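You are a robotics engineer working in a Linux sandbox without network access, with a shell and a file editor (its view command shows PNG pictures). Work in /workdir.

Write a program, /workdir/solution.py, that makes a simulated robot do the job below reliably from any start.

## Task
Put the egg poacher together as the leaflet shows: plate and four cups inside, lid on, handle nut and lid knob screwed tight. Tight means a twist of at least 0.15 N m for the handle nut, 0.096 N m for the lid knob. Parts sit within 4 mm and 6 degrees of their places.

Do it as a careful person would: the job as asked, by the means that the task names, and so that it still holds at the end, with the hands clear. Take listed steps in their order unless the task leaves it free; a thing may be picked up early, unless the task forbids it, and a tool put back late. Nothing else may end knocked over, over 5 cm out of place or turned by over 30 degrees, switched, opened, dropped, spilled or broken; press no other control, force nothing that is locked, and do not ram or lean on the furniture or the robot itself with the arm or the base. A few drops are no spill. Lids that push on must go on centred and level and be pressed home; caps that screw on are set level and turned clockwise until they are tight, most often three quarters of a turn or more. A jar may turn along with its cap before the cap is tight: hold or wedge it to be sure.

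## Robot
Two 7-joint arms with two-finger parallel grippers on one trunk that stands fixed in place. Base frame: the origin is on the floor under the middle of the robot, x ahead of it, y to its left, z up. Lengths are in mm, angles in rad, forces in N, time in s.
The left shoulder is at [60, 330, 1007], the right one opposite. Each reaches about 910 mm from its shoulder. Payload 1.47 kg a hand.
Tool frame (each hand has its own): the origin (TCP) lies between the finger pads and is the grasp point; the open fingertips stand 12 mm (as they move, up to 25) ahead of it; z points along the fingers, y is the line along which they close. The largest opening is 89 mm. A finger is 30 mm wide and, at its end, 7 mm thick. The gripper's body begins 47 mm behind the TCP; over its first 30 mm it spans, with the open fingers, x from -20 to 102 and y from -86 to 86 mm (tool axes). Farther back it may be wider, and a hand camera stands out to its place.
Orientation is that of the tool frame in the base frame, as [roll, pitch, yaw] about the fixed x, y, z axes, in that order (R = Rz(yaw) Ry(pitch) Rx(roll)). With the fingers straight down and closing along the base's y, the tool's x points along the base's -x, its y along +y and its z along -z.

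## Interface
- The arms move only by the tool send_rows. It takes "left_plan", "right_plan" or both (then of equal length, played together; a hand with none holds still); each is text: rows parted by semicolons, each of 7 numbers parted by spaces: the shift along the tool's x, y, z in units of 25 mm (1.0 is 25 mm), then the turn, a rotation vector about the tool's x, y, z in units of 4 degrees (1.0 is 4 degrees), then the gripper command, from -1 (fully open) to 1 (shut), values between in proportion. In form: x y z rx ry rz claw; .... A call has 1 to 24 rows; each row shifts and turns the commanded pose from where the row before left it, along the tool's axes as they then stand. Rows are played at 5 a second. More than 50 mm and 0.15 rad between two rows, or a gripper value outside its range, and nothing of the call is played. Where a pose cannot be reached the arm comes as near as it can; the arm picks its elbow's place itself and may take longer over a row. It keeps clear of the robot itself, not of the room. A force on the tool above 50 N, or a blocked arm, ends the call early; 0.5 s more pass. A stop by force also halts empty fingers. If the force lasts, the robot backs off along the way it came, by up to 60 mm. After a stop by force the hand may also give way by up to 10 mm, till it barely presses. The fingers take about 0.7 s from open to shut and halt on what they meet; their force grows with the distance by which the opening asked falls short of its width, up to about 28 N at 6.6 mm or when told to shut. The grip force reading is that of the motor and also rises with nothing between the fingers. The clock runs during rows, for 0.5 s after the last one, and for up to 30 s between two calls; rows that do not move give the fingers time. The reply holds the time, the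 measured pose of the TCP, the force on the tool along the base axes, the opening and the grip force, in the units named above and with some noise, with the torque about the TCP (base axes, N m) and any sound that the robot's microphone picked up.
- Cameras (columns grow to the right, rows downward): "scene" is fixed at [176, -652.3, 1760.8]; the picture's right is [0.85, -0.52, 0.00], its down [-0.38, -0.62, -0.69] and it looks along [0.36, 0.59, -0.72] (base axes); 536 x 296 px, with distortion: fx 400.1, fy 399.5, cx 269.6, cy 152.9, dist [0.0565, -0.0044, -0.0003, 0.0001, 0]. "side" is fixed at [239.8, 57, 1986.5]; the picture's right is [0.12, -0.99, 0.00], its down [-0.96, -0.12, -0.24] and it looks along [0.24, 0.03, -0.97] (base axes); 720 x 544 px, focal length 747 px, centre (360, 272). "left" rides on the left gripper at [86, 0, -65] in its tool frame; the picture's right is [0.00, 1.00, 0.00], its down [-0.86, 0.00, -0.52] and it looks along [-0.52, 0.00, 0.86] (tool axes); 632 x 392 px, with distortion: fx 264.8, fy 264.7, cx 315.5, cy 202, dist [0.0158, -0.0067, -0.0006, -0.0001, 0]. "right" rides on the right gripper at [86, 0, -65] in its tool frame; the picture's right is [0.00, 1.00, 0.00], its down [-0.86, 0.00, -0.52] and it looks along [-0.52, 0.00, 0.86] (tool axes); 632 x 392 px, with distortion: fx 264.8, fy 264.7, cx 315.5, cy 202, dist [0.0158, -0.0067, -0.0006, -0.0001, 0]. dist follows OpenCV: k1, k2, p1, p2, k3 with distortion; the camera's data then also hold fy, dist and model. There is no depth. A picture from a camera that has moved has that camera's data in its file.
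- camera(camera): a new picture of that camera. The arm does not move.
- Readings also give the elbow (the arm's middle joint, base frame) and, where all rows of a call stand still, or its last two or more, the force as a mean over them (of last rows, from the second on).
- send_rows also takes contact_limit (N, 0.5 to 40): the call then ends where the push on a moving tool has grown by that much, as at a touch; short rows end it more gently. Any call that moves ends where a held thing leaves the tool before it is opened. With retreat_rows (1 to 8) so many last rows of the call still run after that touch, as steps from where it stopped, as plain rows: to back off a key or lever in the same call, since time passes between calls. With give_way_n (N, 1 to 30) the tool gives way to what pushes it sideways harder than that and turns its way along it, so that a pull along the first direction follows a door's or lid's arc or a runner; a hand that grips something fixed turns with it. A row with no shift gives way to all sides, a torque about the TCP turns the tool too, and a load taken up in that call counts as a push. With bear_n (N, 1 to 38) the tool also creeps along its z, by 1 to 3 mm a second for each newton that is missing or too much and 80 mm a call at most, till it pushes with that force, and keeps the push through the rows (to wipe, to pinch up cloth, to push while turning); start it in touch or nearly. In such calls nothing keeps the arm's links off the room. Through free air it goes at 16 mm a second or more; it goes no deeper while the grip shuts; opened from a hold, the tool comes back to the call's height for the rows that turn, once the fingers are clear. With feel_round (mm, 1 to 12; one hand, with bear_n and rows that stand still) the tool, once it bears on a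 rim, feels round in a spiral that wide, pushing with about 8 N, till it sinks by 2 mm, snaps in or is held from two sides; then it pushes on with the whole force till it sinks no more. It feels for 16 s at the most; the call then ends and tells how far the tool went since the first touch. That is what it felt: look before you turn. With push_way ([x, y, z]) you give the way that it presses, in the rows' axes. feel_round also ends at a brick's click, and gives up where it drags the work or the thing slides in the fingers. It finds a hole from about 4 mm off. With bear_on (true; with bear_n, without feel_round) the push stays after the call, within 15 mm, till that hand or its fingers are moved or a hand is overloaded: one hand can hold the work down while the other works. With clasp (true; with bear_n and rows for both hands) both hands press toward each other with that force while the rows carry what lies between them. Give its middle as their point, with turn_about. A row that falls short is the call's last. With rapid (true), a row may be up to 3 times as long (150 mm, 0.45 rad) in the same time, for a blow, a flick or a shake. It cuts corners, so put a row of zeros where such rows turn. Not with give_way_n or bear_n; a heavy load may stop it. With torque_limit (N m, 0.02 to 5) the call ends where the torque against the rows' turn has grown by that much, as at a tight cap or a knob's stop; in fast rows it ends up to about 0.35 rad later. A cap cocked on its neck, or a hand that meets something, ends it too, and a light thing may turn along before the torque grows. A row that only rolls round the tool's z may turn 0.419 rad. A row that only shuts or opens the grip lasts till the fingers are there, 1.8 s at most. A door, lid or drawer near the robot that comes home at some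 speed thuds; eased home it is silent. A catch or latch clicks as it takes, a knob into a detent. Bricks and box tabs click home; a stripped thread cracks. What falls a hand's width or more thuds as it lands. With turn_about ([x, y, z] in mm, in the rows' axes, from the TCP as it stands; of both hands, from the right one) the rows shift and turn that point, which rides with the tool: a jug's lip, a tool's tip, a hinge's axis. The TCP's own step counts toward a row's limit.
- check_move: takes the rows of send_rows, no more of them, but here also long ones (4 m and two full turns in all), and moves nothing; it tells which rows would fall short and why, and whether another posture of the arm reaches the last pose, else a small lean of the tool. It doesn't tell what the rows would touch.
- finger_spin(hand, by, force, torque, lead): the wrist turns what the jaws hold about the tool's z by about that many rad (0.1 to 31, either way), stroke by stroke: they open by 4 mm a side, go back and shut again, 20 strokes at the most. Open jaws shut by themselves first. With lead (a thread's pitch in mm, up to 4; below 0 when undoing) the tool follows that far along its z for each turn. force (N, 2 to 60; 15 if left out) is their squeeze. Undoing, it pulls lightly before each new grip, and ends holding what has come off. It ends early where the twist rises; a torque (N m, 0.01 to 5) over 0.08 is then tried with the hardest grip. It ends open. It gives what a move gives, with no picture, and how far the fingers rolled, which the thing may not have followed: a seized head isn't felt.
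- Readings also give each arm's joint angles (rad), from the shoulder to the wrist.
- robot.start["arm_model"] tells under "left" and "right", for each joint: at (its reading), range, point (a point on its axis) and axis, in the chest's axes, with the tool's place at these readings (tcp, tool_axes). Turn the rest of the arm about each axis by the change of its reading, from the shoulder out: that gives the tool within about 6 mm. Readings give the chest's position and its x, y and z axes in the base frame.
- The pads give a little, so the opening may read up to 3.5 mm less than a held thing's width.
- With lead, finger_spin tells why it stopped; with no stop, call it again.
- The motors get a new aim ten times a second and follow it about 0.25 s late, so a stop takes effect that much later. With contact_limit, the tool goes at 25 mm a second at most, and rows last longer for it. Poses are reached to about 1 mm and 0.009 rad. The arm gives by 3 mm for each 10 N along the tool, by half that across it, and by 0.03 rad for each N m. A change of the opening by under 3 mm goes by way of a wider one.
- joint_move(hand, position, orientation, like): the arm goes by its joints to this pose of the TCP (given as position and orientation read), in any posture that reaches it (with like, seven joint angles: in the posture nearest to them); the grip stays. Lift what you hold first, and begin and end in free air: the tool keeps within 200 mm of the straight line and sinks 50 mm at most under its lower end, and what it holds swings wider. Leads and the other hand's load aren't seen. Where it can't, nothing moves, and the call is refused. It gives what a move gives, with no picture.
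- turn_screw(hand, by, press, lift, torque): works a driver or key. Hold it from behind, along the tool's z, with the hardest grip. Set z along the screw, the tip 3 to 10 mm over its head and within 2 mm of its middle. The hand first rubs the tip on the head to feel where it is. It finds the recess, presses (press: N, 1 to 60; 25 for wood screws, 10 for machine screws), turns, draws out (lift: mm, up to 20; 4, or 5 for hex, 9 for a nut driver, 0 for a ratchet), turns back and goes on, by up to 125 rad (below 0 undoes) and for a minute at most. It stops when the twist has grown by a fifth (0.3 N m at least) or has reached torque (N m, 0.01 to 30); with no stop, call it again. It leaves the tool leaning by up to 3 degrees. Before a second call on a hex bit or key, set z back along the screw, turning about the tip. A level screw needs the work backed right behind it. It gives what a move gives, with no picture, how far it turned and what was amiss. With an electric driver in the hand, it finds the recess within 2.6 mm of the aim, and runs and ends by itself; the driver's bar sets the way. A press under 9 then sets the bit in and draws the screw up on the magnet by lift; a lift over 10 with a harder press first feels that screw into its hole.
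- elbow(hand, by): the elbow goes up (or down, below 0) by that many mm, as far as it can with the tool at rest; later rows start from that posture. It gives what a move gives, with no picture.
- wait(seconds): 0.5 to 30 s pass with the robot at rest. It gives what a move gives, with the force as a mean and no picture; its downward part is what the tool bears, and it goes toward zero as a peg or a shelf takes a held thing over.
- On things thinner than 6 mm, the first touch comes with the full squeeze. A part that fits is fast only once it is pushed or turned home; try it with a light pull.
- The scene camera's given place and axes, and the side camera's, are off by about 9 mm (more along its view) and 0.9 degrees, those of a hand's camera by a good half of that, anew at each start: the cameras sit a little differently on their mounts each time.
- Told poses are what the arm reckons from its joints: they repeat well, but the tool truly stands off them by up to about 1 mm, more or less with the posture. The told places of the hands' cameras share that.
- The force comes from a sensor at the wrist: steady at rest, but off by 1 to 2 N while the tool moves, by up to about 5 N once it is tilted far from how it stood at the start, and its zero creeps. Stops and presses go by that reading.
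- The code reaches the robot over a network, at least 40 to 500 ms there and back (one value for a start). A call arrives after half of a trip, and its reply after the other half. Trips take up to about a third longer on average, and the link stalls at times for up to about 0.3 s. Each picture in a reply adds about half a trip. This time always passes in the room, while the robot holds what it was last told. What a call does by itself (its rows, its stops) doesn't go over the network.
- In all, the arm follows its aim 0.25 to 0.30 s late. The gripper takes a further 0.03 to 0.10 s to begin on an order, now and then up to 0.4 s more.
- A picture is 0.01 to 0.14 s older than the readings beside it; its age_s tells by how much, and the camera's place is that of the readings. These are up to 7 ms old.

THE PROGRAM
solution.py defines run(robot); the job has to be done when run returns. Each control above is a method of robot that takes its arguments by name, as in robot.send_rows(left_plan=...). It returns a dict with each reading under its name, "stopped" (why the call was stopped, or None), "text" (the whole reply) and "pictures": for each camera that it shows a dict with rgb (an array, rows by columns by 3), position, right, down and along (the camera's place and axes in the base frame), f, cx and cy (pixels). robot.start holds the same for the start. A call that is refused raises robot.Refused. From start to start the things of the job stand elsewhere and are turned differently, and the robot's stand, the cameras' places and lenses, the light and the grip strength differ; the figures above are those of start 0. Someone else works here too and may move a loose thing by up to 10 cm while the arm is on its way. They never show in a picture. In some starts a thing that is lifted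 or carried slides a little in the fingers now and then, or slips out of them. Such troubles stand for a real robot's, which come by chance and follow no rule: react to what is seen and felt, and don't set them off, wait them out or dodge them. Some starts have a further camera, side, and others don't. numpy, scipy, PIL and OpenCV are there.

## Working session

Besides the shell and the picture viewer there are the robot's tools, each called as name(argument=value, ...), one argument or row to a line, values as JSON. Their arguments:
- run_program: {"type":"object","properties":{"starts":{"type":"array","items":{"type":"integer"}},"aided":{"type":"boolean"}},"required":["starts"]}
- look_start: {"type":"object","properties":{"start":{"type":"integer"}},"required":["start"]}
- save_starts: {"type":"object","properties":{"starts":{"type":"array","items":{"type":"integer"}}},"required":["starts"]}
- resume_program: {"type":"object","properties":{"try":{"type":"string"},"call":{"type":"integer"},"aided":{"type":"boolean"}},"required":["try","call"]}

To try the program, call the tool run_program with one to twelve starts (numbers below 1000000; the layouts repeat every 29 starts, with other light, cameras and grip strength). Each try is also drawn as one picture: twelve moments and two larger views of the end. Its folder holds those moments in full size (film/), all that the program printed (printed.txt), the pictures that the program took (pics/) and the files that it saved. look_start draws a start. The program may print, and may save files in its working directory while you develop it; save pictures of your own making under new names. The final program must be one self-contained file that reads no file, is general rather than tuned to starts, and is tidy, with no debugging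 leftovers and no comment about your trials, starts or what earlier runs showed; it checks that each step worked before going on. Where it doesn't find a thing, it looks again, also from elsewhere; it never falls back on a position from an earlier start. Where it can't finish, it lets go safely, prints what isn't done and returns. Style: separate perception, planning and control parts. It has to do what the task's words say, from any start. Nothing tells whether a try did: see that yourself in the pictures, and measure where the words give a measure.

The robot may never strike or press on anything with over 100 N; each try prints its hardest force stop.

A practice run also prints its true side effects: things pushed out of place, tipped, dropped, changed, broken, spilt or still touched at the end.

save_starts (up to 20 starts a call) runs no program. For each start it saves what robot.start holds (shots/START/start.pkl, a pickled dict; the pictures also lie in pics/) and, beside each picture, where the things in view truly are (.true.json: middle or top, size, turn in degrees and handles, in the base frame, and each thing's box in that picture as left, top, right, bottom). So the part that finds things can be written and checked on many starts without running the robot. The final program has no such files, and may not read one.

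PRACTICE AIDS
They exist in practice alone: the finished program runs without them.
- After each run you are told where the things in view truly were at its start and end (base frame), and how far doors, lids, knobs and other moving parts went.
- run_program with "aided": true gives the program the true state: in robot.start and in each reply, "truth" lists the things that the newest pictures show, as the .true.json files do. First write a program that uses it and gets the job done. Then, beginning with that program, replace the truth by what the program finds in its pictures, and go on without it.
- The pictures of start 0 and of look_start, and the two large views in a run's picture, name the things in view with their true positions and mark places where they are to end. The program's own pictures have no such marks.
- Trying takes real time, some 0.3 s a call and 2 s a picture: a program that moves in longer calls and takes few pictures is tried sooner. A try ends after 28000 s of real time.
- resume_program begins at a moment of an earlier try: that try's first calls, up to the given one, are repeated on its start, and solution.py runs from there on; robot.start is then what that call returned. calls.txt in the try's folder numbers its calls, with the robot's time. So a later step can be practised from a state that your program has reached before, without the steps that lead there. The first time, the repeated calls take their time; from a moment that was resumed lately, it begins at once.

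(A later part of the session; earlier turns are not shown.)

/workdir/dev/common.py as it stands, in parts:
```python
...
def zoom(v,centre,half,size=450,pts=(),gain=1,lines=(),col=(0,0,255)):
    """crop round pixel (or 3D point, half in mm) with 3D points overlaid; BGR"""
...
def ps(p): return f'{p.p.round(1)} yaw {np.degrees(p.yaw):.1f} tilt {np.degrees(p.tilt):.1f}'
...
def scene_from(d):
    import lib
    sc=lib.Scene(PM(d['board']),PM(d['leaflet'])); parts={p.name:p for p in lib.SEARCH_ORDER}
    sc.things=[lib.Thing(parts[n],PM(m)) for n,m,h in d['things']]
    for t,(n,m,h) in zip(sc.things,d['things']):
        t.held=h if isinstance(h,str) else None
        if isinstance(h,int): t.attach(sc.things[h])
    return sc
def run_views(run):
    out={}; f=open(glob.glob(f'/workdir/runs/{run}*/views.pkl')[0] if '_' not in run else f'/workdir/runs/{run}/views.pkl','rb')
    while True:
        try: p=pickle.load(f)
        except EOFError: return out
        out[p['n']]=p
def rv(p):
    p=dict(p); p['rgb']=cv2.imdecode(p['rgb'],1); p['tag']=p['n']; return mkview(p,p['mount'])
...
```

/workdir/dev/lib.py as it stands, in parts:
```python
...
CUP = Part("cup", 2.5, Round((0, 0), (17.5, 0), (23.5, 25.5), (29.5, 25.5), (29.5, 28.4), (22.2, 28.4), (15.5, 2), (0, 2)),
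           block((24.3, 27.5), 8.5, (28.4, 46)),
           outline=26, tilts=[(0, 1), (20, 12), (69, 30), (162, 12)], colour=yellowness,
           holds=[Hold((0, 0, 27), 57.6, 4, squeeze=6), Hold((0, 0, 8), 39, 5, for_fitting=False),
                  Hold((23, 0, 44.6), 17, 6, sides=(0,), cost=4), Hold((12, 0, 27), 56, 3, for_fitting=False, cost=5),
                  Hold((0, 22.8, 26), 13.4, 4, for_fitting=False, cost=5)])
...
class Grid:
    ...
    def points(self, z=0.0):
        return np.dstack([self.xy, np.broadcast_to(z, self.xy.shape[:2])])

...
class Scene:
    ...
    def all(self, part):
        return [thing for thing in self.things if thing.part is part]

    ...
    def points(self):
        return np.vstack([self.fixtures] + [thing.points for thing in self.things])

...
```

```bash
cd /workdir/dev; cat parts/15_scene.py; sed -n 20,80p common.py
```

```text
# ======================================================================================
# Perception: the scene, and keeping track of its things
# ======================================================================================

class Thing:
    """A part and where it is: loose on the counter, or riding on a host (a thing or an arm)."""

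    def __init__(self, part, pose):
        self.part, self.host, self.local = part, None, pose

    @property
    def pose(self):
        return self.host.pose @ self.local if self.host else self.local

    @pose.setter
    def pose(self, pose):
        self.local = self.host.pose.inverse() @ pose if self.host else pose

    middle = property(lambda self: self.pose @ self.part.body.middle)
    points = property(lambda self: self.pose @ self.part.surface)

    def attach(self, host):
        pose, self.host = self.pose, host
        self.pose = pose


class Skyline:
    """The heights of a cloud of points over a floor, spread sideways by so many mm."""

    LOW, CELL = np.array([100, -1000]), 3
    GRID = Grid(LOW, (1300, 1000), CELL)

    def __init__(self, points, floor, spread):
        self.heights = np.full(self.GRID.xy.shape[:2], floor, np.float32)
        np.maximum.at(self.heights, self._cells(points), points[:, 2])
        self.heights = cv2.erode(cv2.dilate(self.heights, None, iterations=spread // self.CELL + 1), None)

    def _cells(self, points):
        return tuple(np.clip((points[..., k] - self.LOW[k]) / self.CELL + 0.5, 0, self.heights.shape[k] - 1).astype(int)
                     for k in (0, 1))

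    def under(self, points):
        return self.heights[self._cells(points)]

    def shortfall(self, points):
        """How far the points would have to rise to be above it."""
        return (self.under(points) - points[:, 2]).max()


class Screen:
    """Tells which lines of sight a cloud of points blocks."""

    LOW, CELL, SIZE = np.array([100, -1000, 650]), 6, (200, 334, 100)

    def __init__(self, points):
        self.filled = np.zeros(self.SIZE, bool)
        self.filled[self._cells(points)] = True

    def _cells(self, points):
        return tuple(np.clip((points - self.LOW) / self.CELL, 0, np.subtract(self.SIZE, 1)).astype(int).T)

    def hides(self, points, eye):
        sight = points[:, None] + np.arange(11, 180, 4)[:, None] * unit(eye - points)[:, None]
        return self.filled[self._cells(sight)].any(0)


class Scene:
    """The counter with the board, the leaflet and the things that have been found."""

    AREA = np.array([(-400, -590), (310, 590)])

    def __init__(self, board, leaflet):
        self.board, self.leaflet, self.things = board, leaflet, []
        self.middle = board @ np.append(self.AREA.mean(0), 0)
        stand = [leaflet @ (LEAFLET.surface * [1, 1, share]) for share in (1, 0.7, 0.4)]
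        self.fixtures = np.vstack(stand + [board @ rib.surface for rib in BOARD_RIBS])

    def all(self, part):
        return [thing for thing in self.things if thing.part is part]

    def the(self, part):
        return self.all(part)[0]

    def riders(self, host):
        """The things that ride on the host, and those that ride on them."""
        return [rider for thing in self.things if thing.host is host for rider in [thing] + self.riders(thing)]

    def without(self, *things):
        twin = copy.copy(self)
        twin.things = [thing for thing in self.things if thing not in things]
        return twin

    @property
    def points(self):
        return np.vstack([self.fixtures] + [thing.points for thing in self.things])

    def skyline(self, least_height):
        return Skyline(self.points, self.board.p[2] + least_height, 24)

    def relief(self, spread=0):
        """All that a thing could come to lie on."""
        return Skyline(self.points, self.ground(Skyline.GRID.points()), spread)

    def ground(self, points, margin=0.0):
        """The height of the board or the counter under the points, with the board taken that much larger."""
        on_board = (abs(self.board.inverse() @ points)[..., :2] < BOARD_HALF + margin).all(-1)
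        return self.board.p[2] - BOARD_THICKNESS * ~on_board

    def ground_with_ribs(self, points):
        local = self.board.inverse() @ points
        return self.ground(points) + sum(((local > rib.box[0]) & (local < rib.box[1]))[..., :2].all(-1) * rib.box[1, 2]
                                         for rib in BOARD_RIBS)

    def has(self, part, pose):
        """Whether a known thing of that part's colour is there already."""
        middle, widest = pose @ part.body.middle, pose @ part.holds[0].centre
        return any(norm(thing.middle - middle) < (7 if thing.part is part else 20) or norm(thing.points - middle).min() < 7
                   or norm(thing.pose @ part.holds[0].centre - widest) < 5
                   for thing in self.things if part.colour and thing.part.colour is part.colour)

    def plausibility(self, part, pose):
        """1 for a part that would lie still like that; less if it would topple, float or be sunk in."""
        points = pose @ part.surface
        gaps = points[:, 2] - self.relief(3).under(points)
        off = max(gaps.min(), (self.ground(points, -4) - points[:, 2]).max(), 0)
        feet = cv2.convexHull(np.float32(points[gaps < max(gaps.min(), 0) + 2.5, :2]))
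        steady = cv2.pointPolygonTest(feet, (pose @ part.body.middle)[:2], True) > -6
        return 0 if self.has(part, pose) else (1 if steady else 0.75) * (0.6 + 0.4 / (1 + (off / 3) ** 2))

    def may_hold(self, points):
        """Whether the middle of a further thing could be over these points."""
        local = (self.board.inverse() @ points)[..., :2]
        free = ((local > self.AREA[0]) & (local < self.AREA[1])).all(-1)
        behind = self.leaflet.inverse() @ points
        free &= (behind[..., 0] < 0) | (abs(behind[..., 1]) > LEAFLET.box[1, 1])
        for thing in self.things:
            local = thing.pose.inverse() @ (points * [1, 1, 0] + thing.middle * Z)
            free &= (norm(local - np.clip(local, *thing.part.box)) > 5 if thing.part is HANDLE
                     else level_distance(points, thing.middle) > thing.part.body.box[1, 0] + 5)
        return free
def views5(s):
    C=pickle.load(open('/workdir/dev/cal5.pkl','rb')); S,T=shots(s)
    return [mkview(p,C[s,p['side']]) for p in S],T
def zoom(v,centre,half,size=450,pts=(),gain=1,lines=(),col=(0,0,255)):
    """crop round pixel (or 3D point, half in mm) with 3D points overlaid; BGR"""
    centre=np.array(centre,float)
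    if len(centre)==3:
        half=half*265/((centre-v.camera.p)@v.camera.z); centre=v.project(centre)
    k=size/(2*half); M=np.array([[k,0,size/2-k*centre[0]],[0,k,size/2-k*centre[1]]])
    im=cv2.warpAffine(v.raw[...,::-1].copy(),M,(size,size),flags=cv2.INTER_CUBIC)
    if gain!=1: im=np.uint8(255*(im/255.)**(1/gain))
    if len(pts):
        for u in v.project(np.array(pts,float))*k+M[:,2]: cv2.circle(im,tuple(np.int32(u*8)),7,col,-1,cv2.LINE_AA,3)
    for l in lines:
        cv2.polylines(im,[np.int32((v.project(np.array(l,float))*k+M[:,2])*8)],False,(0,255,0),1,cv2.LINE_AA,3)
    return im
def scene_of(s):
    import lib
    d=pickle.load(open(f'/workdir/dev/scenes/scene{s}.pkl','rb')); P=lambda m: lib.Pose(m[:3,3],m[:3,:3]); sc=lib.Scene(P(d['board']),P(d['leaflet']))
    parts={p.name:p for p in (lib.PAN,lib.HANDLE,lib.NUT,lib.PLATE,lib.CUP,lib.LID,lib.KNOB)}
    sc.things=[lib.Thing(parts[n],P(m)) for n,m in d['things']]; return sc
def ps(p): return f'{p.p.round(1)} yaw {np.degrees(p.yaw):.1f} tilt {np.degrees(p.tilt):.1f}'
def PM(m):
    import lib; return lib.Pose(m[:3,3],m[:3,:3])
def scene_from(d):
    import lib
    sc=lib.Scene(PM(d['board']),PM(d['leaflet'])); parts={p.name:p for p in lib.SEARCH_ORDER}
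    sc.things=[lib.Thing(parts[n],PM(m)) for n,m,h in d['things']]
    for t,(n,m,h) in zip(sc.things,d['things']):
        t.held=h if isinstance(h,str) else None
        if isinstance(h,int): t.attach(sc.things[h])
    return sc
def run_views(run):
    out={}; f=open(glob.glob(f'/workdir/runs/{run}*/views.pkl')[0] if '_' not in run else f'/workdir/runs/{run}/views.pkl','rb')
    while True:
        try: p=pickle.load(f)
        except EOFError: return out
        out[p['n']]=p
def rv(p):
    p=dict(p); p['rgb']=cv2.imdecode(p['rgb'],1); p['tag']=p['n']; return mkview(p,p['mount'])
class FakeLink:
    def __init__(s,r): s.readings=r
def arms_of(run):
    import lib
    st=pickle.load(open(sorted(glob.glob(f'/workdir/runs/{run}/state*.pkl'))[0],'rb')); return [lib.Arm(FakeLink(st['readings']),s) for s in lib.SIDES]
def first_views(run,n=10):
    f=open(f'/workdir/runs/{run}/views.pkl','rb'); return [pickle.load(f) for _ in range(n)]
def runs(pat): return sorted(d.split('/')[-2] for d in glob.glob(f'/workdir/runs/{pat}*/views.pkl'))

def mvec(m):
    import lib; return np.r_[m.error.p,lib.rotvec(m.error.R),m.told.p]
def unfiltered(P):
    """undo the offset filter of runs <= 025 (up to a constant in the base frame; z assumes nominal b_z)"""
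    import lib; from scipy.spatial.transform import Rotation
    out=[]; offs={}
    for p in P:
        told=lib.Pose(p['position'],Rotation.from_matrix(np.array([p['right'],p['down'],p['along']]).T).as_matrix()); vt=told@lib.CAMERA_ON_TOOL.inverse(); T=PM(p['tool'])
        offs[p['side']]=offs[p['side']]+(vt.p-T.p)/0.6*0.4 if p['side'] in offs else np.zeros(3)
        out.append(dict(p,tool=T.shifted(-offs[p['side']]).matrix))
    return out,offs
def raw_first(run):
```

```bash
cd /workdir/runs; tail -8 028_start207/log.txt | cut -c1-230; tail -8 028_start212/log.txt | cut -c1-230; grep -n -B12 -m1 "met something" 028_start200/log.txt | cut -c1-230; grep -n "grasp handle\|TROUBLE" 028_start200/log.txt | cut -c1-200 | head -40
```

```text
 896/248   = refind handle nut fit [ 404.1 -129.6  751.6] y100 t54.9 s0.28 n511 ch[ 0.2 -0.3  1.2][-0.4  0.3 -0.3] c0.73 | err [-13.6 -50.6   5.8] y-55 t58  17s
 896/248  _search handle nut
 935/259   = refind handle nut None  14s
 944/262   = refind handle nut None  26s
 944/262  = parking  None  
 944/262  = handover  None  
 944/262  = parking  None  
 952/262 END t=2199 cpu=984
 385/ 95  = handover  None  
 385/ 95  = parking  None  
 386/ 95 locate cup
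 395/ 98   = refind cup fit [686.5 -16.8 766.8] y101 t68.9 s0.53 n675 ch[ 0. -0. -0.][-0.4 -0.6 -0. ] c0.86 | err [ 0.3 -0.2  0. ] y-23 t69  7s
 395/ 98  = parking  None  
 395/ 98  = handover  None  
 395/ 98  = parking  None  
 402/ 98 END t=1038 cpu=392
24-  58/ 18  = grasp  op 57.3 local [ 0.1  0.8 -0. ] 
25-  59/ 18 put_down right cup [ 440.  -100.   739.5] y150 t0.0
26-  61/ 18  DROP cup 8 19 [ 565.5 -246.7  855.8] y104 t0.5
27-  62/ 18    SOUND heard: thud
28-  64/ 18  TROUBLE the cup slipped out of the fingers
29-  74/ 21  = refind_assembly  fit [ 645.  -144.3  750. ] y-90 t0.0 s0.43 n2299 ch[-0.  -0.1 -0.1][ 0. -0. -0.] | err [-0.   1.4  0. ] y-90 t0  
30-  75/ 21 ===== _fit_all step handle t=160
31-  75/ 21 locate handle
32-  84/ 24   = refind handle fit [ 563.4 -312.9  769.4] y-179 t23.1 s0.49 n1037 ch[ 0.  -0.   0.1][-0.   0.3  0.5] c0.64 | err [0.3 0.6 0.7] y-179 t23  8s
33-  84/ 24 grasp handle <right c0.8 gap20 w26 g[ 0.  -0.4 19.3] lean0 tw84 -> [ 644.9 -272.3  819.5] y-90 t0.0>
34-  87/ 25   = track handle fit [ 563.5 -313.6  769.6] y-179 t23.2 s0.53 n344 ch[ 0.1 -0.8 -0. ][-0.  -0.1  0. ] c0.52 | err [ 0.4 -0.2  0.7] y-179 t23  
35-  88/ 25    . send_rows {'contact_limit': 4} row 5 (right hand): touch   p [ 558.3 -291.6  820.1] F [0.1, 0.2, 0.8] Tz -0.02 op 45.6
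36:  89/ 25  TROUBLE the hand met something on its way to the handle
28:  64/ 18  TROUBLE the cup slipped out of the fingers
33:  84/ 24 grasp handle <right c0.8 gap20 w26 g[ 0.  -0.4 19.3] lean0 tw84 -> [ 644.9 -272.3  819.5] y-90 t0.0>
36:  89/ 25  TROUBLE the hand met something on its way to the handle
40: 108/ 31 grasp handle <right c0.8 gap20 w26 g[ 0.  -0.4 19.3] lean0 tw84 -> [ 645.1 -272.4  819.8] y-90 t0.0>
43: 113/ 32  TROUBLE the hand met something on its way to the handle
47: 132/ 38 grasp handle <right c0.8 gap20 w26 g[ 0.  -0.4 19.3] lean0 tw84 -> [ 645.  -272.2  819.5] y-90 t0.0>
50: 137/ 39  TROUBLE the hand met something on its way to the handle
54: 156/ 45 grasp handle <right c0.8 gap20 w26 g[ 0.  -0.4 19.3] lean0 tw84 -> [ 645.1 -272.2  819.6] y-90 t0.0>
57: 161/ 46  TROUBLE the hand met something on its way to the handle
61: 180/ 52 grasp handle <right c0.8 gap20 w26 g[ 0.  -0.4 19.3] lean0 tw84 -> [ 645.  -272.3  819.7] y-90 t0.0>
64: 185/ 53  TROUBLE the hand met something on its way to the handle
68: 204/ 59 grasp handle <right c0.8 gap20 w26 g[ 0.  -0.4 19.3] lean0 tw84 -> [ 645.  -272.1  819.7] y-90 t0.0>
71: 209/ 60  TROUBLE the hand met something on its way to the handle
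75: 228/ 66 grasp handle <right c0.8 gap20 w26 g[ 0.  -0.4 19.3] lean0 tw84 -> [ 645.  -272.2  819.6] y-90 t0.0>
78: 233/ 67  TROUBLE the hand met something on its way to the handle
82: 252/ 73 grasp handle <right c0.8 gap20 w26 g[ 0.  -0.4 19.3] lean0 tw84 -> [ 645.2 -272.   819.6] y-90 t0.0>
85: 257/ 74  TROUBLE the hand met something on its way to the handle
89: 276/ 80 grasp handle <right c0.8 gap20 w26 g[ 0.  -0.4 19.3] lean0 tw84 -> [ 644.9 -272.   819.6] y-90 t0.0>
103: 319/ 89 grasp handle nut <right c0.0 gap20 w22.4 g[ 0.   0.4 30.4] lean0 tw-6 -> [ 644.5 -272.1  827.7] y-0 t0.0>
106: 324/ 91  TROUBLE the handle nut is not where it was
111: 352/100 grasp handle nut <right c0.0 gap20 w22.4 g[ 0.1  0.4 30.4] lean0 tw9 -> [ 644.5 -272.3  827.7] y30 t0.0>
163: 524/132  TROUBLE the right arm was stopped on its way
166: 527/132  TROUBLE the cup slipped out of the fingers
197: 638/161  TROUBLE the cup slipped out of the fingers
251: 796/197  TROUBLE the cup slipped out of the fingers
289: 912/225  TROUBLE the lid slipped out of the fingers
326:1043/253  TROUBLE the lid knob slipped out of the fingers
```

```bash
cd /workdir/runs; cat 028_start207/printed.txt; grep -n "DROP" 028_start207/log.txt; awk 'NR>=40' 028_start207/log.txt | cut -c1-190 | grep -v "= track\|OUT OF" | sed -n 1,60p; ls 028_start207/film
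```

```text
Trying again: the handle slipped out of the fingers.
Trying again: the handle nut slipped out of the fingers.
Trying again: no way was found to take the handle nut.
Trying again: no way was found to take the handle nut.
Trying again: no way was found to take the handle nut.
Trying again: no way was found to take the handle nut.
Trying again: no way was found to take the handle nut.
Trying again: no way was found to take the handle nut.
Trying again: no way was found to take the handle nut.
Not fitted: handle nut, plate, cup, cup, cup, cup, lid, lid knob; no way was found to take the handle nut.
26:  71/ 21  DROP handle 6 17 [ 424.2 -228.4  862.7] y-27 t0.9
74: 226/ 49  DROP handle nut 13 21 [409.8 -42.1 824.6] y113 t17.5
 112/ 30  grasp handle <left c3.0 gap16 w23.4 g[135.    0.4  17.4] lean90 tw-111 -> [417.4 -14.6 852. ] y129 t89.8>
 123/ 32   = grasp  op 23.9 local [-0.9 -0.4  0.1] 
 125/ 32  = putting_down  [341.2 107.2 751.2] y-60 t0.0  
 125/ 32 put_down left handle [341.2 107.2 751.2] y-60 t0.0
 130/ 32    . send_rows {'contact_limit': 3} row 13 (left hand): touch   p [412.8  -9.4 771.6] F [-0.5, -0.3, 0.4] Tz 0.0 op 23.9
 132/ 32 locate handle
 141/ 35   = refind handle fit [344.5 110.7 751. ] y-60 t19.6 s0.50 n968 ch[-0. -0. -0.][ 0.3 -0.5  0.5] c0.65 | err [-1.5  0.7 -0.4] y-60 t17  
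 153/ 38  = refind_assembly  fit [595.8   5.4 749.9] y-90 t0.0 s0.43 n2116 ch[ 2.1 -0.4  0.7][ 0.   0.  -0.1] | err [ 0.8  1.1 -0.1] y-90 t0  
 153/ 38 grasp handle <right c4.6 gap6 w26 g[ 0.  -0.4 22.9] lean0 tw69 -> [ 595.8 -122.6  819.4] y-90 t0.0>
 165/ 40  = grasp  op 26.2 local [0.8 0.  0.1] 
 173/ 41    . send_rows {'contact_limit': 6} row 23 (right hand): touch   p [ 594.8 -122.5  851.8] F [0.0, -0.8, -1.2] Tz -0.02 op 26.2
 179/ 41    . send_rows {'contact_limit': 6} row 5 (right hand): touch   p [ 595.5 -122.6  851.9] F [-0.2, -0.8, -1.4] Tz -0.02 op 26.2
 183/ 41    . send_rows {'contact_limit': 6} row 6 (right hand): touch   p [ 596.3 -121.9  853.6] F [0.7, -2.7, 0.1] Tz 0.01 op 25.8
 189/ 41    . send_rows {'contact_limit': 6} row 15 (right hand): touch   p [ 594.5 -121.2  843.1] F [1.0, -1.6, 0.1] Tz -0.04 op 25.8
 189/ 41  = seat handle  at [-0.3  0.8  0.8] F [ 1.  -1.6  0.1] 
 200/ 44   = refind_assembly  fit [595.7   6.  750. ] y-90 t0.0 s0.36 n2601 ch[-0.1  0.6  0.1][ 0.  0. -0.] | err [ 0.6  0.7 -0. ] y-90 t0  
 200/ 44  = _check handle  misfit [0.2 2.  7.5] 
 201/ 44 ===== _fit_all step handle nut t=380
 201/ 44 locate handle nut
 210/ 47   = refind handle nut fit [ 443.4 -200.   746. ] y179 t56.4 s0.37 n321 ch[ 0.1  0.2 -0.3][0.5 0.9 0.4] c0.76 | err [ 1.2 -0.   0. ] y178 t58  
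 210/ 47  = parking  <left c3.7 gap20 w22.4 g[-11.3  -0.4  28.7] lean10 tw-47 -> [400.   20.  739.5] y90 t0.0>  
 210/ 47 grasp handle nut <left c3.7 gap20 w22.4 g[-11.3  -0.4  28.7] lean10 tw-47 -> [400.   20.  739.5] y90 t0.0>
 223/ 49  = grasp  op 22.0 local [-0.3 -0.   0.6] 
 224/ 49 put_down left handle nut [400.   20.  739.5] y90 t0.0
 226/ 49  DROP handle nut 13 21 [409.8 -42.1 824.6] y113 t17.5
 229/ 49  TROUBLE the handle nut slipped out of the fingers
 232/ 49   . joint_move {} None   p [ 389.1 -519.9 1039.6] F [0.2, -0.3, -0.3] Tz -0.01 op 88.9
 232/ 49 locate handle nut
 243/ 52   = refind handle nut fit [ 412.3 -135.8  745.6] y144 t58.1 s0.35 n38 ch[-0.  0. -0.][-0. -0. -0.] c0.30 | err [ -9.8 -59.   -0.5] y-55 t58  11s
 252/ 55   = refind handle nut fit [ 396.3 -133.3  755.6] y43 t75.1 s0.31 n317 ch[-0.  0.  0.][-0. -0.  0.] c0.65 | err [-20.1 -53.2   7.5] y-55 t58  19s
 261/ 58   = refind handle nut None  11s
 270/ 61   = refind handle nut None  17s
 270/ 61  _search handle nut
 309/ 72   = refind handle nut None  15s
 318/ 75   = refind handle nut None  26s
 318/ 75  _search handle nut
 353/ 86   = refind handle nut fit [ 374.6 -126.6  753.2] y90 t78.7 s0.36 n141 ch[ 0.4 -0.1  0.5][-0.5  0.4  0.2] c0.83 | err [-37.  -48.8   4.6] y-55 t58  13s
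 362/ 89   = refind handle nut fit [ 409.8 -114.9  750.2] y-43 t89.0 s0.35 n79 ch[ 0.   0.1 -0.1][-0.3 -0.3 -0. ] c0.62 | err [ -1.2 -46.2   0.3] y-55 t58  11s
 371/ 92   = refind handle nut fit [ 392.4 -116.3  750.4] y-129 t87.8 s0.34 n44 ch[ 0.1 -0.   0.1][-0.2  0.3  0.1] c0.76 | err [-29.  -49.3   0.7] y-55 t58  12s
 380/ 95   = refind handle nut fit [ 392.7 -116.1  750.8] y-25 t90.0 s0.37 n86 ch[0.  0.1 0.1][-0.   0.   0.1] c0.81 | err [-28.6 -49.1   0.8] y-55 t58  19s
 380/ 95  = parking  None  
 380/ 95  = handover  None  
 380/ 95  = parking  None  
 380/ 95  = parking  None  
 381/ 95 locate handle nut
 390/ 98   = refind handle nut fit [ 411.2 -138.3  749.8] y89 t88.2 s0.28 n76 ch[-0.  0. -0.][ 0.4 -0.  -0.1] c0.47 | err [ -5.8 -57.9   0. ] y-55 t58  11s
 399/101   = refind handle nut fit [ 411.2 -138.3  749.8] y89 t88.2 s0.28 n76 ch[-0.  0. -0.][ 0.4 -0.  -0.1] c0.47 | err [ -5.8 -57.9   0. ] y-55 t58  20s
 399/101  _search handle nut
 438/112   = refind handle nut None  15s
 447/115   = refind handle nut None  29s
 447/115  = parking  None  
 447/115  = handover  None  
 447/115  = parking  None  
 447/115  = parking  None  
 448/115 locate handle nut
 460/118   = refind handle nut fit [417.5 -71.7 739.5] y0 t0.0 s0.51 n52 ch[-0.1 -0.1 -0. ][-0. -0.  0.] c0.49 | err [ 0.5  1.3 -3.1] y-55 t58  10s
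 469/121   = refind handle nut fit [ 408.8 -132.5  751.3] y-60 t91.2 s0.27 n91 ch[-0.1 -0.4  0.3][ 0.2  0.2 -0.4] c0.74 | err [-12.6 -53.6   1.1] y-55 t58  12s
 478/124   = refind handle nut fit [ 396.3 -133.9  761.1] y-91 t117.8 s0.35 n468 ch[-0.2  0.4  0.6][-0.2 -0.5 -0.5] c0.93 | err [-19.9 -54.4   7.6] y-55 t58  19s
 487/127   = refind handle nut None  12s
 496/130   = refind handle nut fit [ 404.7 -132.3  743.4] y126 t57.8 s0.26 n427 ch[-0.9 -0.4  0. ][-1.2  1.7 -2. ] c0.52 | err [-13.7 -53.2  -2.7] y-55 t58  21s
00_0s.png
01_41s.png
02_129s.png
03_193s.png
04_319s.png
05_447s.png
06_730s.png
07_1061s.png
08_1343s.png
09_1576s.png
10_1968s.png
11_2199s.png
```

```bash
cd /workdir/dev; cat > /tmp/v.py <<'E'
from common import *
from lib import *
ims=[]
V=run_views('028_start207'); sc=scene_from(V[50]['state'])
for t in sc.things: print(t.part.name,ps(t.pose))
for t in V[52]['truth']: print(t['name'],t['centre'],t['yaw'],t['tilt'])
for n in (50,52,116): ims.append(zoom(rv(V[n]),(410,-95,750),70,400,pts=np.vstack([c.points[::9] for c in sc.all(CUP)]) if n==52 else ()))
V=run_views('028_start212'); sc=scene_from(V[98]['state'])
for t in sc.things: print(t.part.name,ps(t.pose))
im2=[zoom(rv(V[n]),(690,-5,770),100,400) for n in (96,98)]
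V=run_views('028_start217'); im2.append(zoom(rv(V[171]),(700,15,820),70,400))
cv2.imwrite('/tmp/m.png',np.vstack([np.hstack(ims),np.hstack(im2)]))
E
cp /tmp/v.py v.py; ./py v.py
```

```text
pan [595.7   6.  750. ] yaw -90.0 tilt 0.0
plate [403.7 215.2 745.6] yaw -88.7 tilt 4.8
lid [639.5 396.9 749.3] yaw 0.1 tilt 0.0
cup [ 664.5 -321.   749.4] yaw -99.5 tilt 0.0
cup [ 651.5 -232.3  749.5] yaw -32.8 tilt 0.0
cup [402.2 -94.2 739.5] yaw 14.7 tilt 0.0
cup [ 627.6 -420.1  739.2] yaw 32.6 tilt 0.0
handle [ 595.5 -122.   821.5] yaw -89.9 tilt 7.5
lid knob [470.8 385.6 749.6] yaw 0.0 tilt 0.0
handle nut [403.1 -12.2 740.7] yaw 102.1 tilt 9.1
pan handle [595.0, -199.0, 812.0] -90.0 8
cup plate [405.0, 215.0, 758.0] 91.0 5
egg cup [400.0, -102.0, 763.0] -75.0 0
egg cup [664.0, -322.0, 773.0] 171.0 0
egg cup [651.0, -233.0, 773.0] -123.0 0
egg cup [627.0, -421.0, 763.0] -57.0 0
poacher lid [642.0, 396.0, 776.0] -100.0 0
handle nut [417.0, -73.0, 750.0] -55.0 58
lid knob [473.0, 385.0, 765.0] -109.0 0
poacher pan [595.0, -20.0, 796.0] -90.0 0
blue prep board [595.0, 30.0, 751.0] -90.0 0
red tape gun [393.0, 852.0, 769.0] 5.0 0
pan [593.8  55.8 749.6] yaw -91.5 tilt 0.2
plate [594.5  56.2 799.8] yaw -1.4 tilt 0.4
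lid [649.7 401.5 749.8] yaw -0.6 tilt 0.0
cup [ 530.6 -189.3  749.4] yaw -143.4 tilt 0.0
cup [ 649.8 -363.9  739.4] yaw 134.0 tilt 0.0
cup [686.5 -16.9 766.6] yaw 100.7 tilt 68.9
cup [627.7  21.  777. ] yaw -45.9 tilt 0.4
handle [591.1 -72.7 821.6] yaw -91.5 tilt 8.2
lid knob [463.9 444.5 749.5] yaw 0.3 tilt 0.0
handle nut [590.5 -72.5 827.3] yaw -1.5 tilt 3.1
```

View /tmp/m.png

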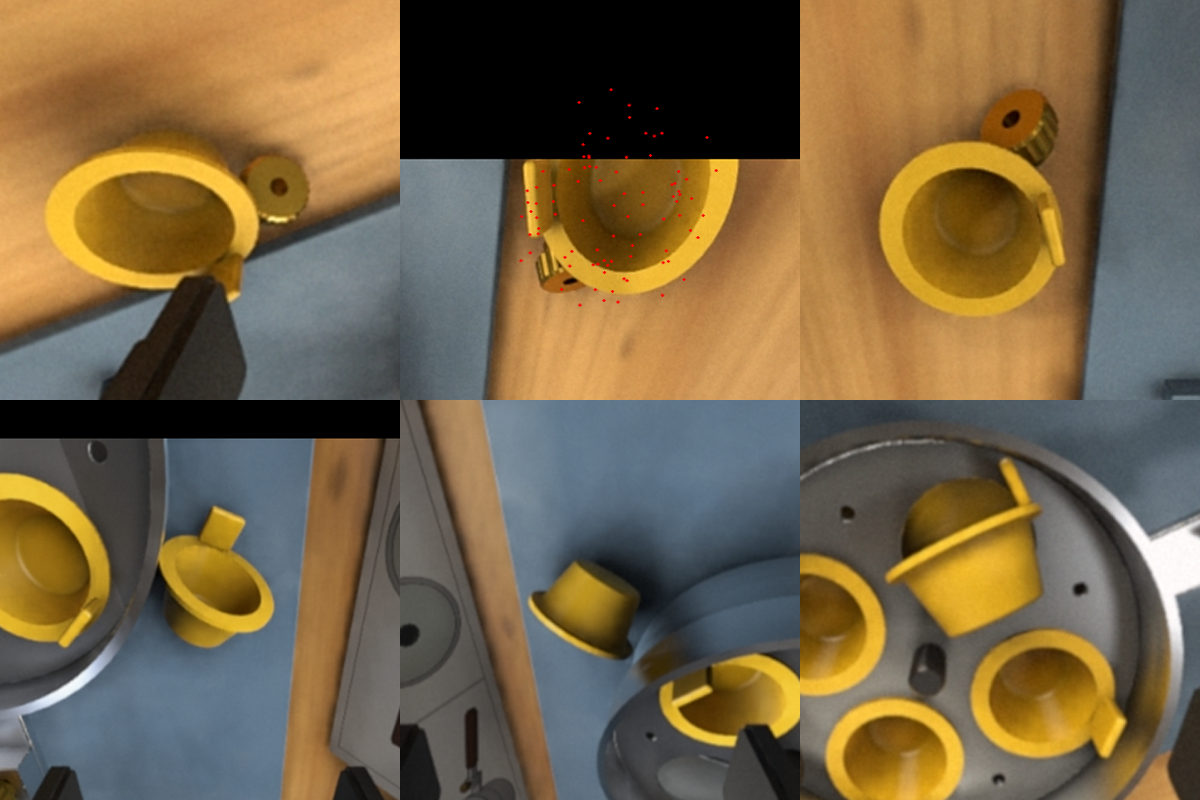

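```bash
cd /workdir/dev; cat parts/16_track.py; sed -n 1,116p parts/11_fit.py; sed -n 158,168p ../runs/028_start200/log.txt | cut -c1-220
```

```text
SEARCH_ORDER = (PAN, PLATE, LID, CUP, HANDLE, KNOB, NUT)
WHOLE_COUNTER = np.array([355, 590, 0])


def fit_at(views, part, place, scene):
    """Identifies a part in those of the views that show its place best."""
    views = best_views(views, place.at_height(scene.ground(place.p) + part.box[1, 2]).p, 6 if part is PAN else 3) or views[:1]
    return identify(views, part, resting_poses(views, part, place, scene), scene)


def read_scene(views, board):
    """Everything on the counter, as views from high above show it."""
    scene = Scene(board, find_leaflet(views, board).pose)
    for part in SEARCH_ORDER:
        count = len(PLATE_HOLES) if part is CUP else 1
        for place in likely_places(views, part, scene, scene.middle, WHOLE_COUNTER, count):
            scene.things.append(Thing(part, fit_at(views, part, place, scene).pose))
    return scene


def unobstructed(views, scene, *things):
    """The views, knowing that all but these things may stand in the way."""
    screen = Screen(scene.without(*things).points)
    return [view.behind(screen) for view in views]


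def candidate_fits(views, scene, thing):
    """Fits of a loose thing where it was last seen, on the counter near there, on its seats and on other things."""
    part, near = thing.part, thing.middle
    yield identify(views, part, [thing.pose] + resting_poses(views, part, Pose.upright(near, thing.pose.yaw), scene), scene)
    for place in likely_places(views, part, scene, near, 170, 2):
        yield fit_at(views, part, place, scene)
    step = next(step for step in STEPS if step.part is part)
    seats = {tuple(seat.p): seat.shifted(step.thread / 2 * Z).turned(DEG * X) for seat in step.free_seats(scene)}
    yield identify(views, part, list(seats.values()), scene)
    yield identify(views, part, [thing.pose] + perched_poses(views, part, near, scene), scene)


def refind(views, scene, thing):
    """The best fit of a loose thing at or near the place where it was last seen, or None."""
    others, fits = scene.without(thing), []
    for fit in candidate_fits(unobstructed(views, scene, thing), others, thing):
        if certainty(fit) > FOUND and not others.has(thing.part, fit.pose):
            fits.append(fit)
            if certainty(fit) > BEYOND_DOUBT and fit.count > 120:
                break
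    return max(fits, key=lambda fit: merit(fit, others), default=None)


def track(views, scene, thing, spread, frame=None):
    """Fits a thing again from about where it is thought to be."""
    return Fit(unobstructed(views, scene, thing), thing.part, thing.pose, spread, frame).search().polish()


def track_in_hand(view, scene, thing, pinch):
    """Fits a held thing, which may have slid and swung in the pinch (a frame with the tool's axes)."""
    slight = track([view], scene, thing, (1.5, 0.3, 1.5, 0.5, 3, 0.5), pinch)
    roll, fits = 5 if thing.part is CUP else 1, []
    for slide, angle in itertools.product((0, 5), np.arange(-30, 31, 15) * DEG):
        start = thing.pose.turned(pinch.y * angle, pinch.p).shifted(slide * pinch.z)
        fits.append(Fit(slight.views, thing.part, start, (3, 0.4, 3, roll, 7, 3), pinch).search((3, 2, 2, 1, 1, 0)).polish())
    wide = max((fit for fit in fits if not fit.strayed), key=lambda fit: fit.evidence, default=slight)
    return wide if wide.evidence > 1.25 * slight.evidence + 6 and wide.score > slight.score else slight


def assembly_fit(views, scene, spread, pose=None):
    """A fit, not yet run, of the pan with all that is on it as one shape."""
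    pan = scene.the(PAN)
    members = [pan] + scene.riders(pan)
    shape = Shape(3, *(solid.moved(pan.pose.inverse() @ member.pose) for member in members for solid in member.part.solids))
    return Fit(unobstructed(views, scene, *members), shape, pose or pan.pose, spread, Pose((pose or pan.pose).p))


def refind_assembly(views, scene):
    """The pose of the pan with all that is on it, also after it has been pushed or turned."""
    pan = scene.the(PAN)
    fits = [assembly_fit(views, scene, (4, 4, 0.4, 0, 0, 5)).scan(blur=2).scan((5,)).search().polish()]
    if fits[0].score < 0.27:
        others = scene.without(pan, *scene.riders(pan))
        for place in likely_places(views, PAN, others, pan.pose.p, 260, 2):
            wide = assembly_fit(views, scene, (2, 2, 0.4, 0, 0, 2))
            poses = [Pose.upright(place.at_height(scene.ground(place.p, 60)).p, yaw) for yaw in full_circle(90)]
            pose = max(poses, key=lambda pose: evidence(*match(wide.views, wide.shape, pose, 2)))
            fits.append(assembly_fit(views, scene, (2, 2, 0.4, 0, 0, 2), pose).search().polish())
    return max(fits, key=lambda fit: fit.score)
# ======================================================================================
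# Perception: fitting shapes to pictures
# ======================================================================================

CHANCE_MATCH = 0.12


def edge_scores(view, pixels, normals, blur=0):
    """How well the picture shows edges with those normals at one or more sets of pixels; 1 at best."""
    return np.einsum("...nk,nk->...n", view.sample(view.edge_field(blur), pixels), doubled(normals))


def visible_edges(views, shape, pose):
    """For each view that shows some of the shape's edges: the view, their points and their tangents."""
    for view in views:
        points, tangents = shape.edges(pose.inverse() @ view.camera.p)
        shown = view.sees(pose @ points) if len(points) else []
        if sum(shown) > 3:
            yield view, pose @ points[shown], tangents[shown] @ pose.R.T


def match(views, shape, pose, blur=0):
    """The share of the shape's edge points that the views show at that pose, and how many there are."""
    scores = [edge_scores(view, *view.across(*edges), blur) for view, *edges in visible_edges(views, shape, pose)]
    count = sum(len(s) for s in scores) + 10
    return sum(s.sum() for s in scores) / count, count


def evidence(score, count):
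    """How many more edge points are matched than by chance."""
    return (score - CHANCE_MATCH) * count


def nearest_edges(view, points, tangents, reach):
    """Which edge points have an edge of the picture near them, with its pixel and normal."""
    pixels, normals = view.across(points, tangents)
    offsets = np.arange(-reach - 0.5, reach + 0.6, 0.5)
    colours = view.profiles(pixels, normals, offsets)
    step = norm(colours[:, 2:] - colours[:, :-2])
    peaks = np.zeros_like(step)
    peaks[:, 1:-1] = step[:, 1:-1] * (step[:, 1:-1] >= np.maximum(step[:, 2:], step[:, :-2]))
    index = (np.sqrt(peaks) / (1 + (offsets[1:-1] / (0.6 * reach)) ** 2)).argmax(1)
    good = peaks[np.arange(len(index)), index] > 4
    found = pixels + (0.5 * refined_peaks(step, index) - reach)[:, None] * normals
    return points[good], found[good], normals[good]


class Fit:
    """Fits a shape to the edges in some views, starting from a guessed pose.

    `spread` tells how unsure the guess is: three shifts (mm) and three turns (degrees) along
    and about the axes of `frame`, which is by default level and at the shape's middle.
    """

    def __init__(self, views, shape, guess, spread, frame=None):
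        self.views, self.shape, self.guess = views, shape, guess
        self.frame = frame or Pose(guess @ shape.middle)
        self.spread = np.maximum(spread, 0.01) * np.repeat([1, DEG], 3)
        self.change = np.zeros(6)
        self.score, self.count = 0.0, 0

    def _motion(self, change):
        return self.frame @ pose_from(change) @ self.frame.inverse()

    pose = property(lambda self: self._motion(self.change) @ self.guess)
    evidence = property(lambda self: evidence(self.score, self.count))
    strayed = property(lambda self: norm(self.change / self.spread) > 4)

    def _take_best(self, steps, blur):
        """Makes the best of these changes, and gives them all, ranked."""
        total, self.count = np.zeros(len(steps)), 10
        undo = self._motion(self.change).inverse()
        nudges = [self._motion(self.change + 1e-3 * d) @ undo for d in np.eye(6)]
        for view, points, tangents in visible_edges(self.views, self.shape, self.pose):
            pixels, normals = view.across(points, tangents)
            slopes = np.array([view.project(nudge @ points) for nudge in nudges]) - pixels
            shifts = np.tensordot(np.float32(steps), np.float32(slopes / 1e-3), 1)
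            total += edge_scores(view, np.float32(pixels) + shifts, normals, blur).sum(1)
            self.count += len(points)
        order = np.argsort(0.002 * (((self.change + steps) / self.spread) ** 2).sum(1) - total / self.count)
        self.change, self.score = self.change + steps[order[0]], total[order[0]] / self.count
        return steps[order]

    def scan(self, axes=(0, 1), blur=1, count=25):
        """Tries a lattice of changes in those components, out to twice their spread."""
        steps = np.zeros((count ** len(axes), 6))
        steps[:, axes] = list(itertools.product(np.linspace(-2, 2, count), repeat=len(axes)))
        self._take_best(steps * self.spread, blur)
        return self

    def search(self, blurs=(2, 1, 1, 0), tries=400):
        """Tries random changes, ever closer round the best ones and on ever sharper edges."""
        random, factor = np.random.default_rng(0), np.diag(self.spread)
        for blur in blurs:
            steps = random.standard_normal((tries, 6)) @ factor.T
            steps[0] = 0
            best = self._take_best(steps, blur)[:tries // 16]
            best = (best - best[0]) / self.spread
            factor = self.spread[:, None] * np.linalg.cholesky(0.6 * best.T @ best / len(best) + 1e-3 * np.eye(6))
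        return self

    def polish(self, reaches=(2.5, 2.0)):
        """Draws the shape onto the nearest edges, to a fraction of a pixel."""
        for reach in reaches:
            undo = self._motion(self.change).inverse()
            seen = [(view, *nearest_edges(view, points, tangents, reach))
                    for view, points, tangents in visible_edges(self.views, self.shape, self.pose)]

            def misses(change):
                motion = self._motion(change) @ undo
                return np.concatenate([np.zeros(0)] + [((view.project(motion @ points) - found) * normals).sum(1)
                                                       for view, points, found, normals in seen]) / 2

            self.change = robust_solution(misses, self.change, self.spread, reach / 8, rounds=3)
        self.score, self.count = match(self.views, self.shape, self.pose)
        return self
 513/130 grasp cup <right c0.2 gap20 w57.6 g[-0.  -0.4 44.5] lean0 tw29 -> [ 611.1 -178.3  777.7] y-135 t0.1>
 516/131   = track cup fit [439.8 -80.5 740.4] y-121 t0.0 s0.57 n253 ch[ 0.2 -0.3 -0. ][ 0.  -0.  -0.4] c0.59 | err [-0.3  0.4  0.4] y149 t0  
 518/132   = track cup fit [439.6 -80.6 740.4] y-121 t0.1 s0.58 n249 ch[-0.2 -0.1 -0. ][ 0.1 -0.1 -0.1] c0.65 | err [-0.4  0.4  0.4] y149 t0  
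 521/132  = grasp  op 56.1 local [ 0.1 -0.  -0.2] 
 524/132    . send_rows {} row 13 (right hand): the held thing left the tool   p [ 613.  -178.7  886.4] F [-0.8, 1.2, 1.6] Tz 0.0 op 54.0
 524/132  TROUBLE the right arm was stopped on its way
 525/132  = putting_down  [440.  -80.  739.5] y-150 t0.0  
 525/132 put_down right cup [440.  -80.  739.5] y-150 t0.0
 527/132  TROUBLE the cup slipped out of the fingers
 528/132 locate cup
 538/135   = refind cup fit [ 461.1 -226.3  740.5] y73 t0.0 s0.59 n733 ch[ 0.  -0.   0.2][-0.  -0.   0.3] c0.61 | err [0.1 0.8 0.5] y-17 t0  8s
```

```bash
cd /workdir/dev; cat parts/12_find.py
```

```text
WORTH_A_LOOK, STILL_THERE, FOUND, BEYOND_DOUBT = 0.15, 0.2, 0.24, 0.35


def template(part, yaw, step):
    """A part as seen from above, centred on its body: two channels of edges and one of colour."""
    half = step * np.ceil((norm(part.box - part.body.middle).max() + 15) / step)
    layers = np.zeros((int(2 * half / step) + 1,) * 2 + (3,), np.float32)
    pose = Pose.upright((half, half, 0), yaw) @ Pose(-part.body.middle)
    points, tangents = part.edges(part.middle + (1, 1, 3000))
    level = (abs(points[:, 2] - part.outline) < 8) & (abs(tangents[:, 2]) < 0.5)
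    rows, columns, _ = np.int32(np.round(pose @ points[level] / step)).T
    np.add.at(layers[..., :2], (rows, columns), doubled((tangents[level] @ pose.R.T)[:, :2] * [1, -1]) / level.sum())
    inside = cv2.fillConvexPoly(np.zeros(layers.shape[:2], np.uint8),
                                cv2.convexHull(np.int32(np.round(pose @ part.body.surface / step))[:, 1::-1].copy()), 1)
    around = abs(cv2.distanceTransform(1 - inside, cv2.DIST_L2, 3) * step - 10) < 5
    layers[..., 2] = inside / inside.sum() - around / around.sum()
    return layers


def likely_places(views, part, scene, near, reach, count):
    """Upright poses of the body's middle where the views look most like that part, the best first."""
    step = 2.5
    grid = Grid(near - reach, near + reach, step)
    colour = part.colour or (lambda rgb: np.zeros(rgb.shape[:2]))
    seen = grid.average(views, lambda rgb: np.dstack([widened(thin_edges(rgb), 1), colour(rgb)]),
                        scene.ground(grid.points()) + part.outline - part.box[0, 2])
    yaws = np.arange(0, part.period, 5 * DEG) if part in (HANDLE, PLATE) else [0.0]
    likeness = np.array([correlate(seen, template(part, yaw, step)).ravel() for yaw in yaws])
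    points = grid.points().reshape(-1, 3)
    best = distinct_best(np.where(scene.may_hold(points), likeness.max(0), -1), points, count, part.body.span / 2)
    return [Pose.upright(points[i], yaws[likeness[:, i].argmax()]) for i in best]


def spun(views, part, pose):
    """The poses, turned about the part's axis, at which its features show best."""
    if part.features is None:
        return [pose]
    radius = norm(np.cross(part.features.surface, part.axis)).max()
    poses = [pose @ Pose(R=rotation(part.axis * angle))
             for angle in np.linspace(0, part.period, int(part.period * radius / 2.5), endpoint=False)]
    scores = np.array([evidence(*match(views, part.features, p, 1)) for p in poses])
    peaks = np.flatnonzero((scores >= np.maximum(np.roll(scores, 1), np.roll(scores, -1))))
    return [poses[i] for i in sorted(peaks, key=lambda i: -scores[i])[:3] if scores[i] >= scores.max() - 0.4 * np.ptp(scores)]


def ways_up(part, tilts, yaw=0.0):
    """Poses with the body's middle at the origin, at each of the tilts in each of its directions."""
    return [Pose.upright(0 * X, yaw + turn) @ Pose(R=rotation(tilt * DEG * Y)) @ Pose(-part.body.middle)
            for tilt, count in tilts for turn in full_circle(count)]


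def resting_poses(views, part, place, scene):
    """The likeliest ways for the part's body to lie on the counter near that place, and all level ones."""
    footprint, fits = place @ (1.2 * (part.body.surface - part.body.middle)), []
    for height, pose in itertools.product(np.unique(scene.ground_with_ribs(footprint)), ways_up(part, part.tilts, place.yaw)):
        start = pose.shifted(place.at_height(height - (pose @ part.body.surface)[:, 2].min()).p)
        fit = Fit(views, part.body, start, (8, 8, 0, 0, 0, 2.5))
        fits.append(fit.scan((0, 1, 5), count=17) if part is HANDLE else fit.scan())
    fits.sort(key=lambda fit: -fit.evidence)
    return [fit.pose for rank, fit in enumerate(fits) if rank < 4 or stands_level(part, fit.pose)]


def perched_poses(views, part, near, scene):
    """The likeliest ways for the part's body to lie on or against other things near that point."""
    relief, coarse, found = scene.relief(), Shape(part.body.span / 22, *part.body.solids), []
    spots = Grid(near - 130, near + 130, min(part.body.span / 8, 5)).points().reshape(-1, 3)
    spots = spots[cKDTree(scene.points[:, :2]).query(spots[:, :2])[0] < part.span / 2]
    step, steepest = (18, 180) if part.body.span < 100 else (7, 49)
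    tilts = ([(tilt, 60) for tilt in range(-steepest, steepest + 1, step)] if part is HANDLE else
             [(tilt, max(1, round(360 / step * np.sin(tilt * DEG)))) for tilt in range(0, steepest + 1, step)])
    for pose in ways_up(part, tilts) if len(spots) else []:
        bulk = pose @ thinned(part.surface, 150) * (0.9, 0.9, 1)
        places = spots + np.outer((relief.under(spots[:, None] + bulk) - bulk[:, 2]).max(1), Z)
        if part.colour:
            body = places[:, None] + 0.8 * (pose @ thinned(part.body.surface, 12))
            shade = sum(part.colour(view.sample(view.rgb, view.project(body))).sum(1) for view in views)
            places = places[np.argsort(-shade)[:len(places) // 4 + 1]]
        total, count = np.zeros(len(places)), 30
        for view in views:
            points, tangents = coarse.edges(pose.shifted(near).inverse() @ view.camera.p)
            pixels = view.project(places[:, None] + pose @ points)
            normals = view.across(near + pose @ points, tangents @ pose.R.T)[1]
            total, count = total + edge_scores(view, pixels, normals, 2).sum(1), count + len(points)
        found += [(total[i] / count, pose.shifted(places[i])) for i in distinct_best(total, places, 3, 25)]
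    found.sort(key=lambda entry: -entry[0])
    fits = [Fit(views, coarse, pose, (3, 3, 4, step / 2, step / 2, step / 2)).search((3, 2, 2, 1, 1, 0))
            for _, pose in itertools.islice((entry for entry in found if not scene.has(part, entry[1])), 40)]
    return [fit.pose for fit in sorted(fits, key=lambda fit: -fit.evidence * scene.plausibility(part, fit.pose))[:4]]


def thinned(points, count):
    return points[np.random.default_rng(0).permutation(len(points))[:count]]


def distinct_best(scores, points, count, apart):
    """The indices of the best scores whose points are that far apart."""
    scores = scores.copy()
    for _ in range(count):
        best = scores.argmax()
        scores[level_distance(points, points[best]) < apart] = -np.inf
        yield best


def stands_level(part, pose):
    return abs(pose.R[2] @ part.axis) > 1 - 1e-9


def close_fits(views, part, guess):
    """Fits of the whole part, from a guess at how its body lies."""
    sway = min(5.0, 250 / part.body.span)
    spread = np.array([1.2, 1.2, 0.3, 0, 0, sway] if stands_level(part, guess) else [1.5, 1.5, 2, sway, sway, sway])
    pose = Fit(views, part.body, guess, spread).search().polish().pose
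    if part is HANDLE:
        return [handle_fit(views, pose)]
    return [Fit(views, part, turned, np.r_[spread[:3], np.maximum(spread[3:] / 2, 4 * abs(turned.R @ part.axis))],
                Pose(pose @ part.body.middle)).search((1, 1, 0)).polish() for turned in spun(views, part, pose)]


def handle_fit(views, rough):
    """Fits the handle from its steel eye outwards, as that shows more exactly than its wooden grip."""
    eyes = [Fit(views, HANDLE.features, rough @ Pose(R=rotation(roll * X)), (3, 4, 4, 5, 1.5, 1.5), rough).scan((0, 1, 2), count=13)
            for roll in full_circle(12) / 2]
    eyes = [fit.search().polish() for fit in sorted(eyes, key=lambda fit: -fit.evidence)[:4]]
    pose = max(eyes, key=lambda fit: fit.evidence).pose
    if chamfer_on_top(views, pose):
        pose = pose @ Pose(R=rotation(np.pi * X))
    return Fit(views, HANDLE, pose, (0.2, 0.2, 0.2, 0.7, 2, 2), pose).search((1, 1, 0)).polish()


def chamfer_on_top(views, pose):
    """Whether the handle is the other way up: its faces differ only in the chamfer that widens its hole below."""
    votes, strip = 0.0, Grid((6, -5), (9.75, 5), 0.25)
    for view, face in itertools.product(views, (1, -1)):
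        facing = face * pose.z @ unit(view.camera.p - pose.p)
        points = pose @ np.array([strip.points(7.5 * face) @ rotation(Z * angle) for angle in full_circle(4)])
        if facing > 0.35 and view.sees(points[:, 0, 0]).all():
            shades = np.sqrt(view.sample(view.rgb, view.project(points)) + 10)
            steps = norm(np.median(np.diff(shades, axis=1), 2)) + 1e-6
            half_widths = steps @ strip.xy[1:, 0, 0] / steps.sum(1)
            votes += face * facing ** 2 * np.clip(half_widths.mean() - 7.55, -0.3, 0.3)
    return votes > 0


def identify(views, part, guesses, scene):
    """The best fit of a part, from guesses at how its body lies."""
    fits = [(fit, 1.12 if stands_level(part, guess) else 1) for guess in guesses for fit in close_fits(views, part, guess)]
    return max(fits, key=lambda entry: entry[1] * merit(entry[0], scene))[0]


def merit(fit, scene):
    return evidence(telling_score(fit), fit.count) * scene.plausibility(fit.shape, fit.pose)


def best_views(views, point, count=3):
    showing = [view for view in views if view.sees(point + 15 * towards(full_circle(4))).all()]
    return sorted(showing, key=lambda view: norm(view.camera.p - point))[:count]


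def colour_share(views, part, pose):
    """How much of the part's colour the views show where its body would be; middling if they hardly show it."""
    points = pose @ part.body.surface
    colours = np.vstack([view.sample(view.rgb, view.project(points))[view.sees(points)] for view in views])
    return np.append(np.where(unclipped(colours), part.colour(colours), 0.22), np.full(len(points) // 8, 0.3)).mean()


def telling_score(fit):
    """The score of a fitted part, marked down if its telltale edges fall short of the others."""
    centre, scores = fit.pose @ fit.shape.holds[0].centre, [np.full(20, fit.score)]
    for view, points, tangents in visible_edges(fit.views, fit.shape, fit.pose):
        scores.append(edge_scores(view, *view.across(points, tangents))[norm(points - centre) < fit.shape.telltale])
    return min(fit.score, 1.4 * np.concatenate(scores).mean())


def certainty(fit):
    """How sure it is that a fitted part is really there, by the weaker of its edges and its colour."""
    return min(telling_score(fit), colour_share(fit.views, fit.shape, fit.pose) if fit.shape.colour else 1)


def find_leaflet(views, board):
    """The leaflet's stand, searched for along the back of the board."""
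    starts = [board @ Pose((BOARD_HALF[0] + x, y, -BOARD_THICKNESS)) for x in range(0, 80, 15) for y in range(-120, 121, 15)]
    starts.sort(key=lambda pose: -match(views, LEAFLET, pose, 3)[0])
    return max((Fit(views, LEAFLET, pose, (6, 6, 0, 0, 0, 0.5)).search((3, 2, 1, 0)) for pose in starts[:4]),
               key=lambda fit: fit.score)
```

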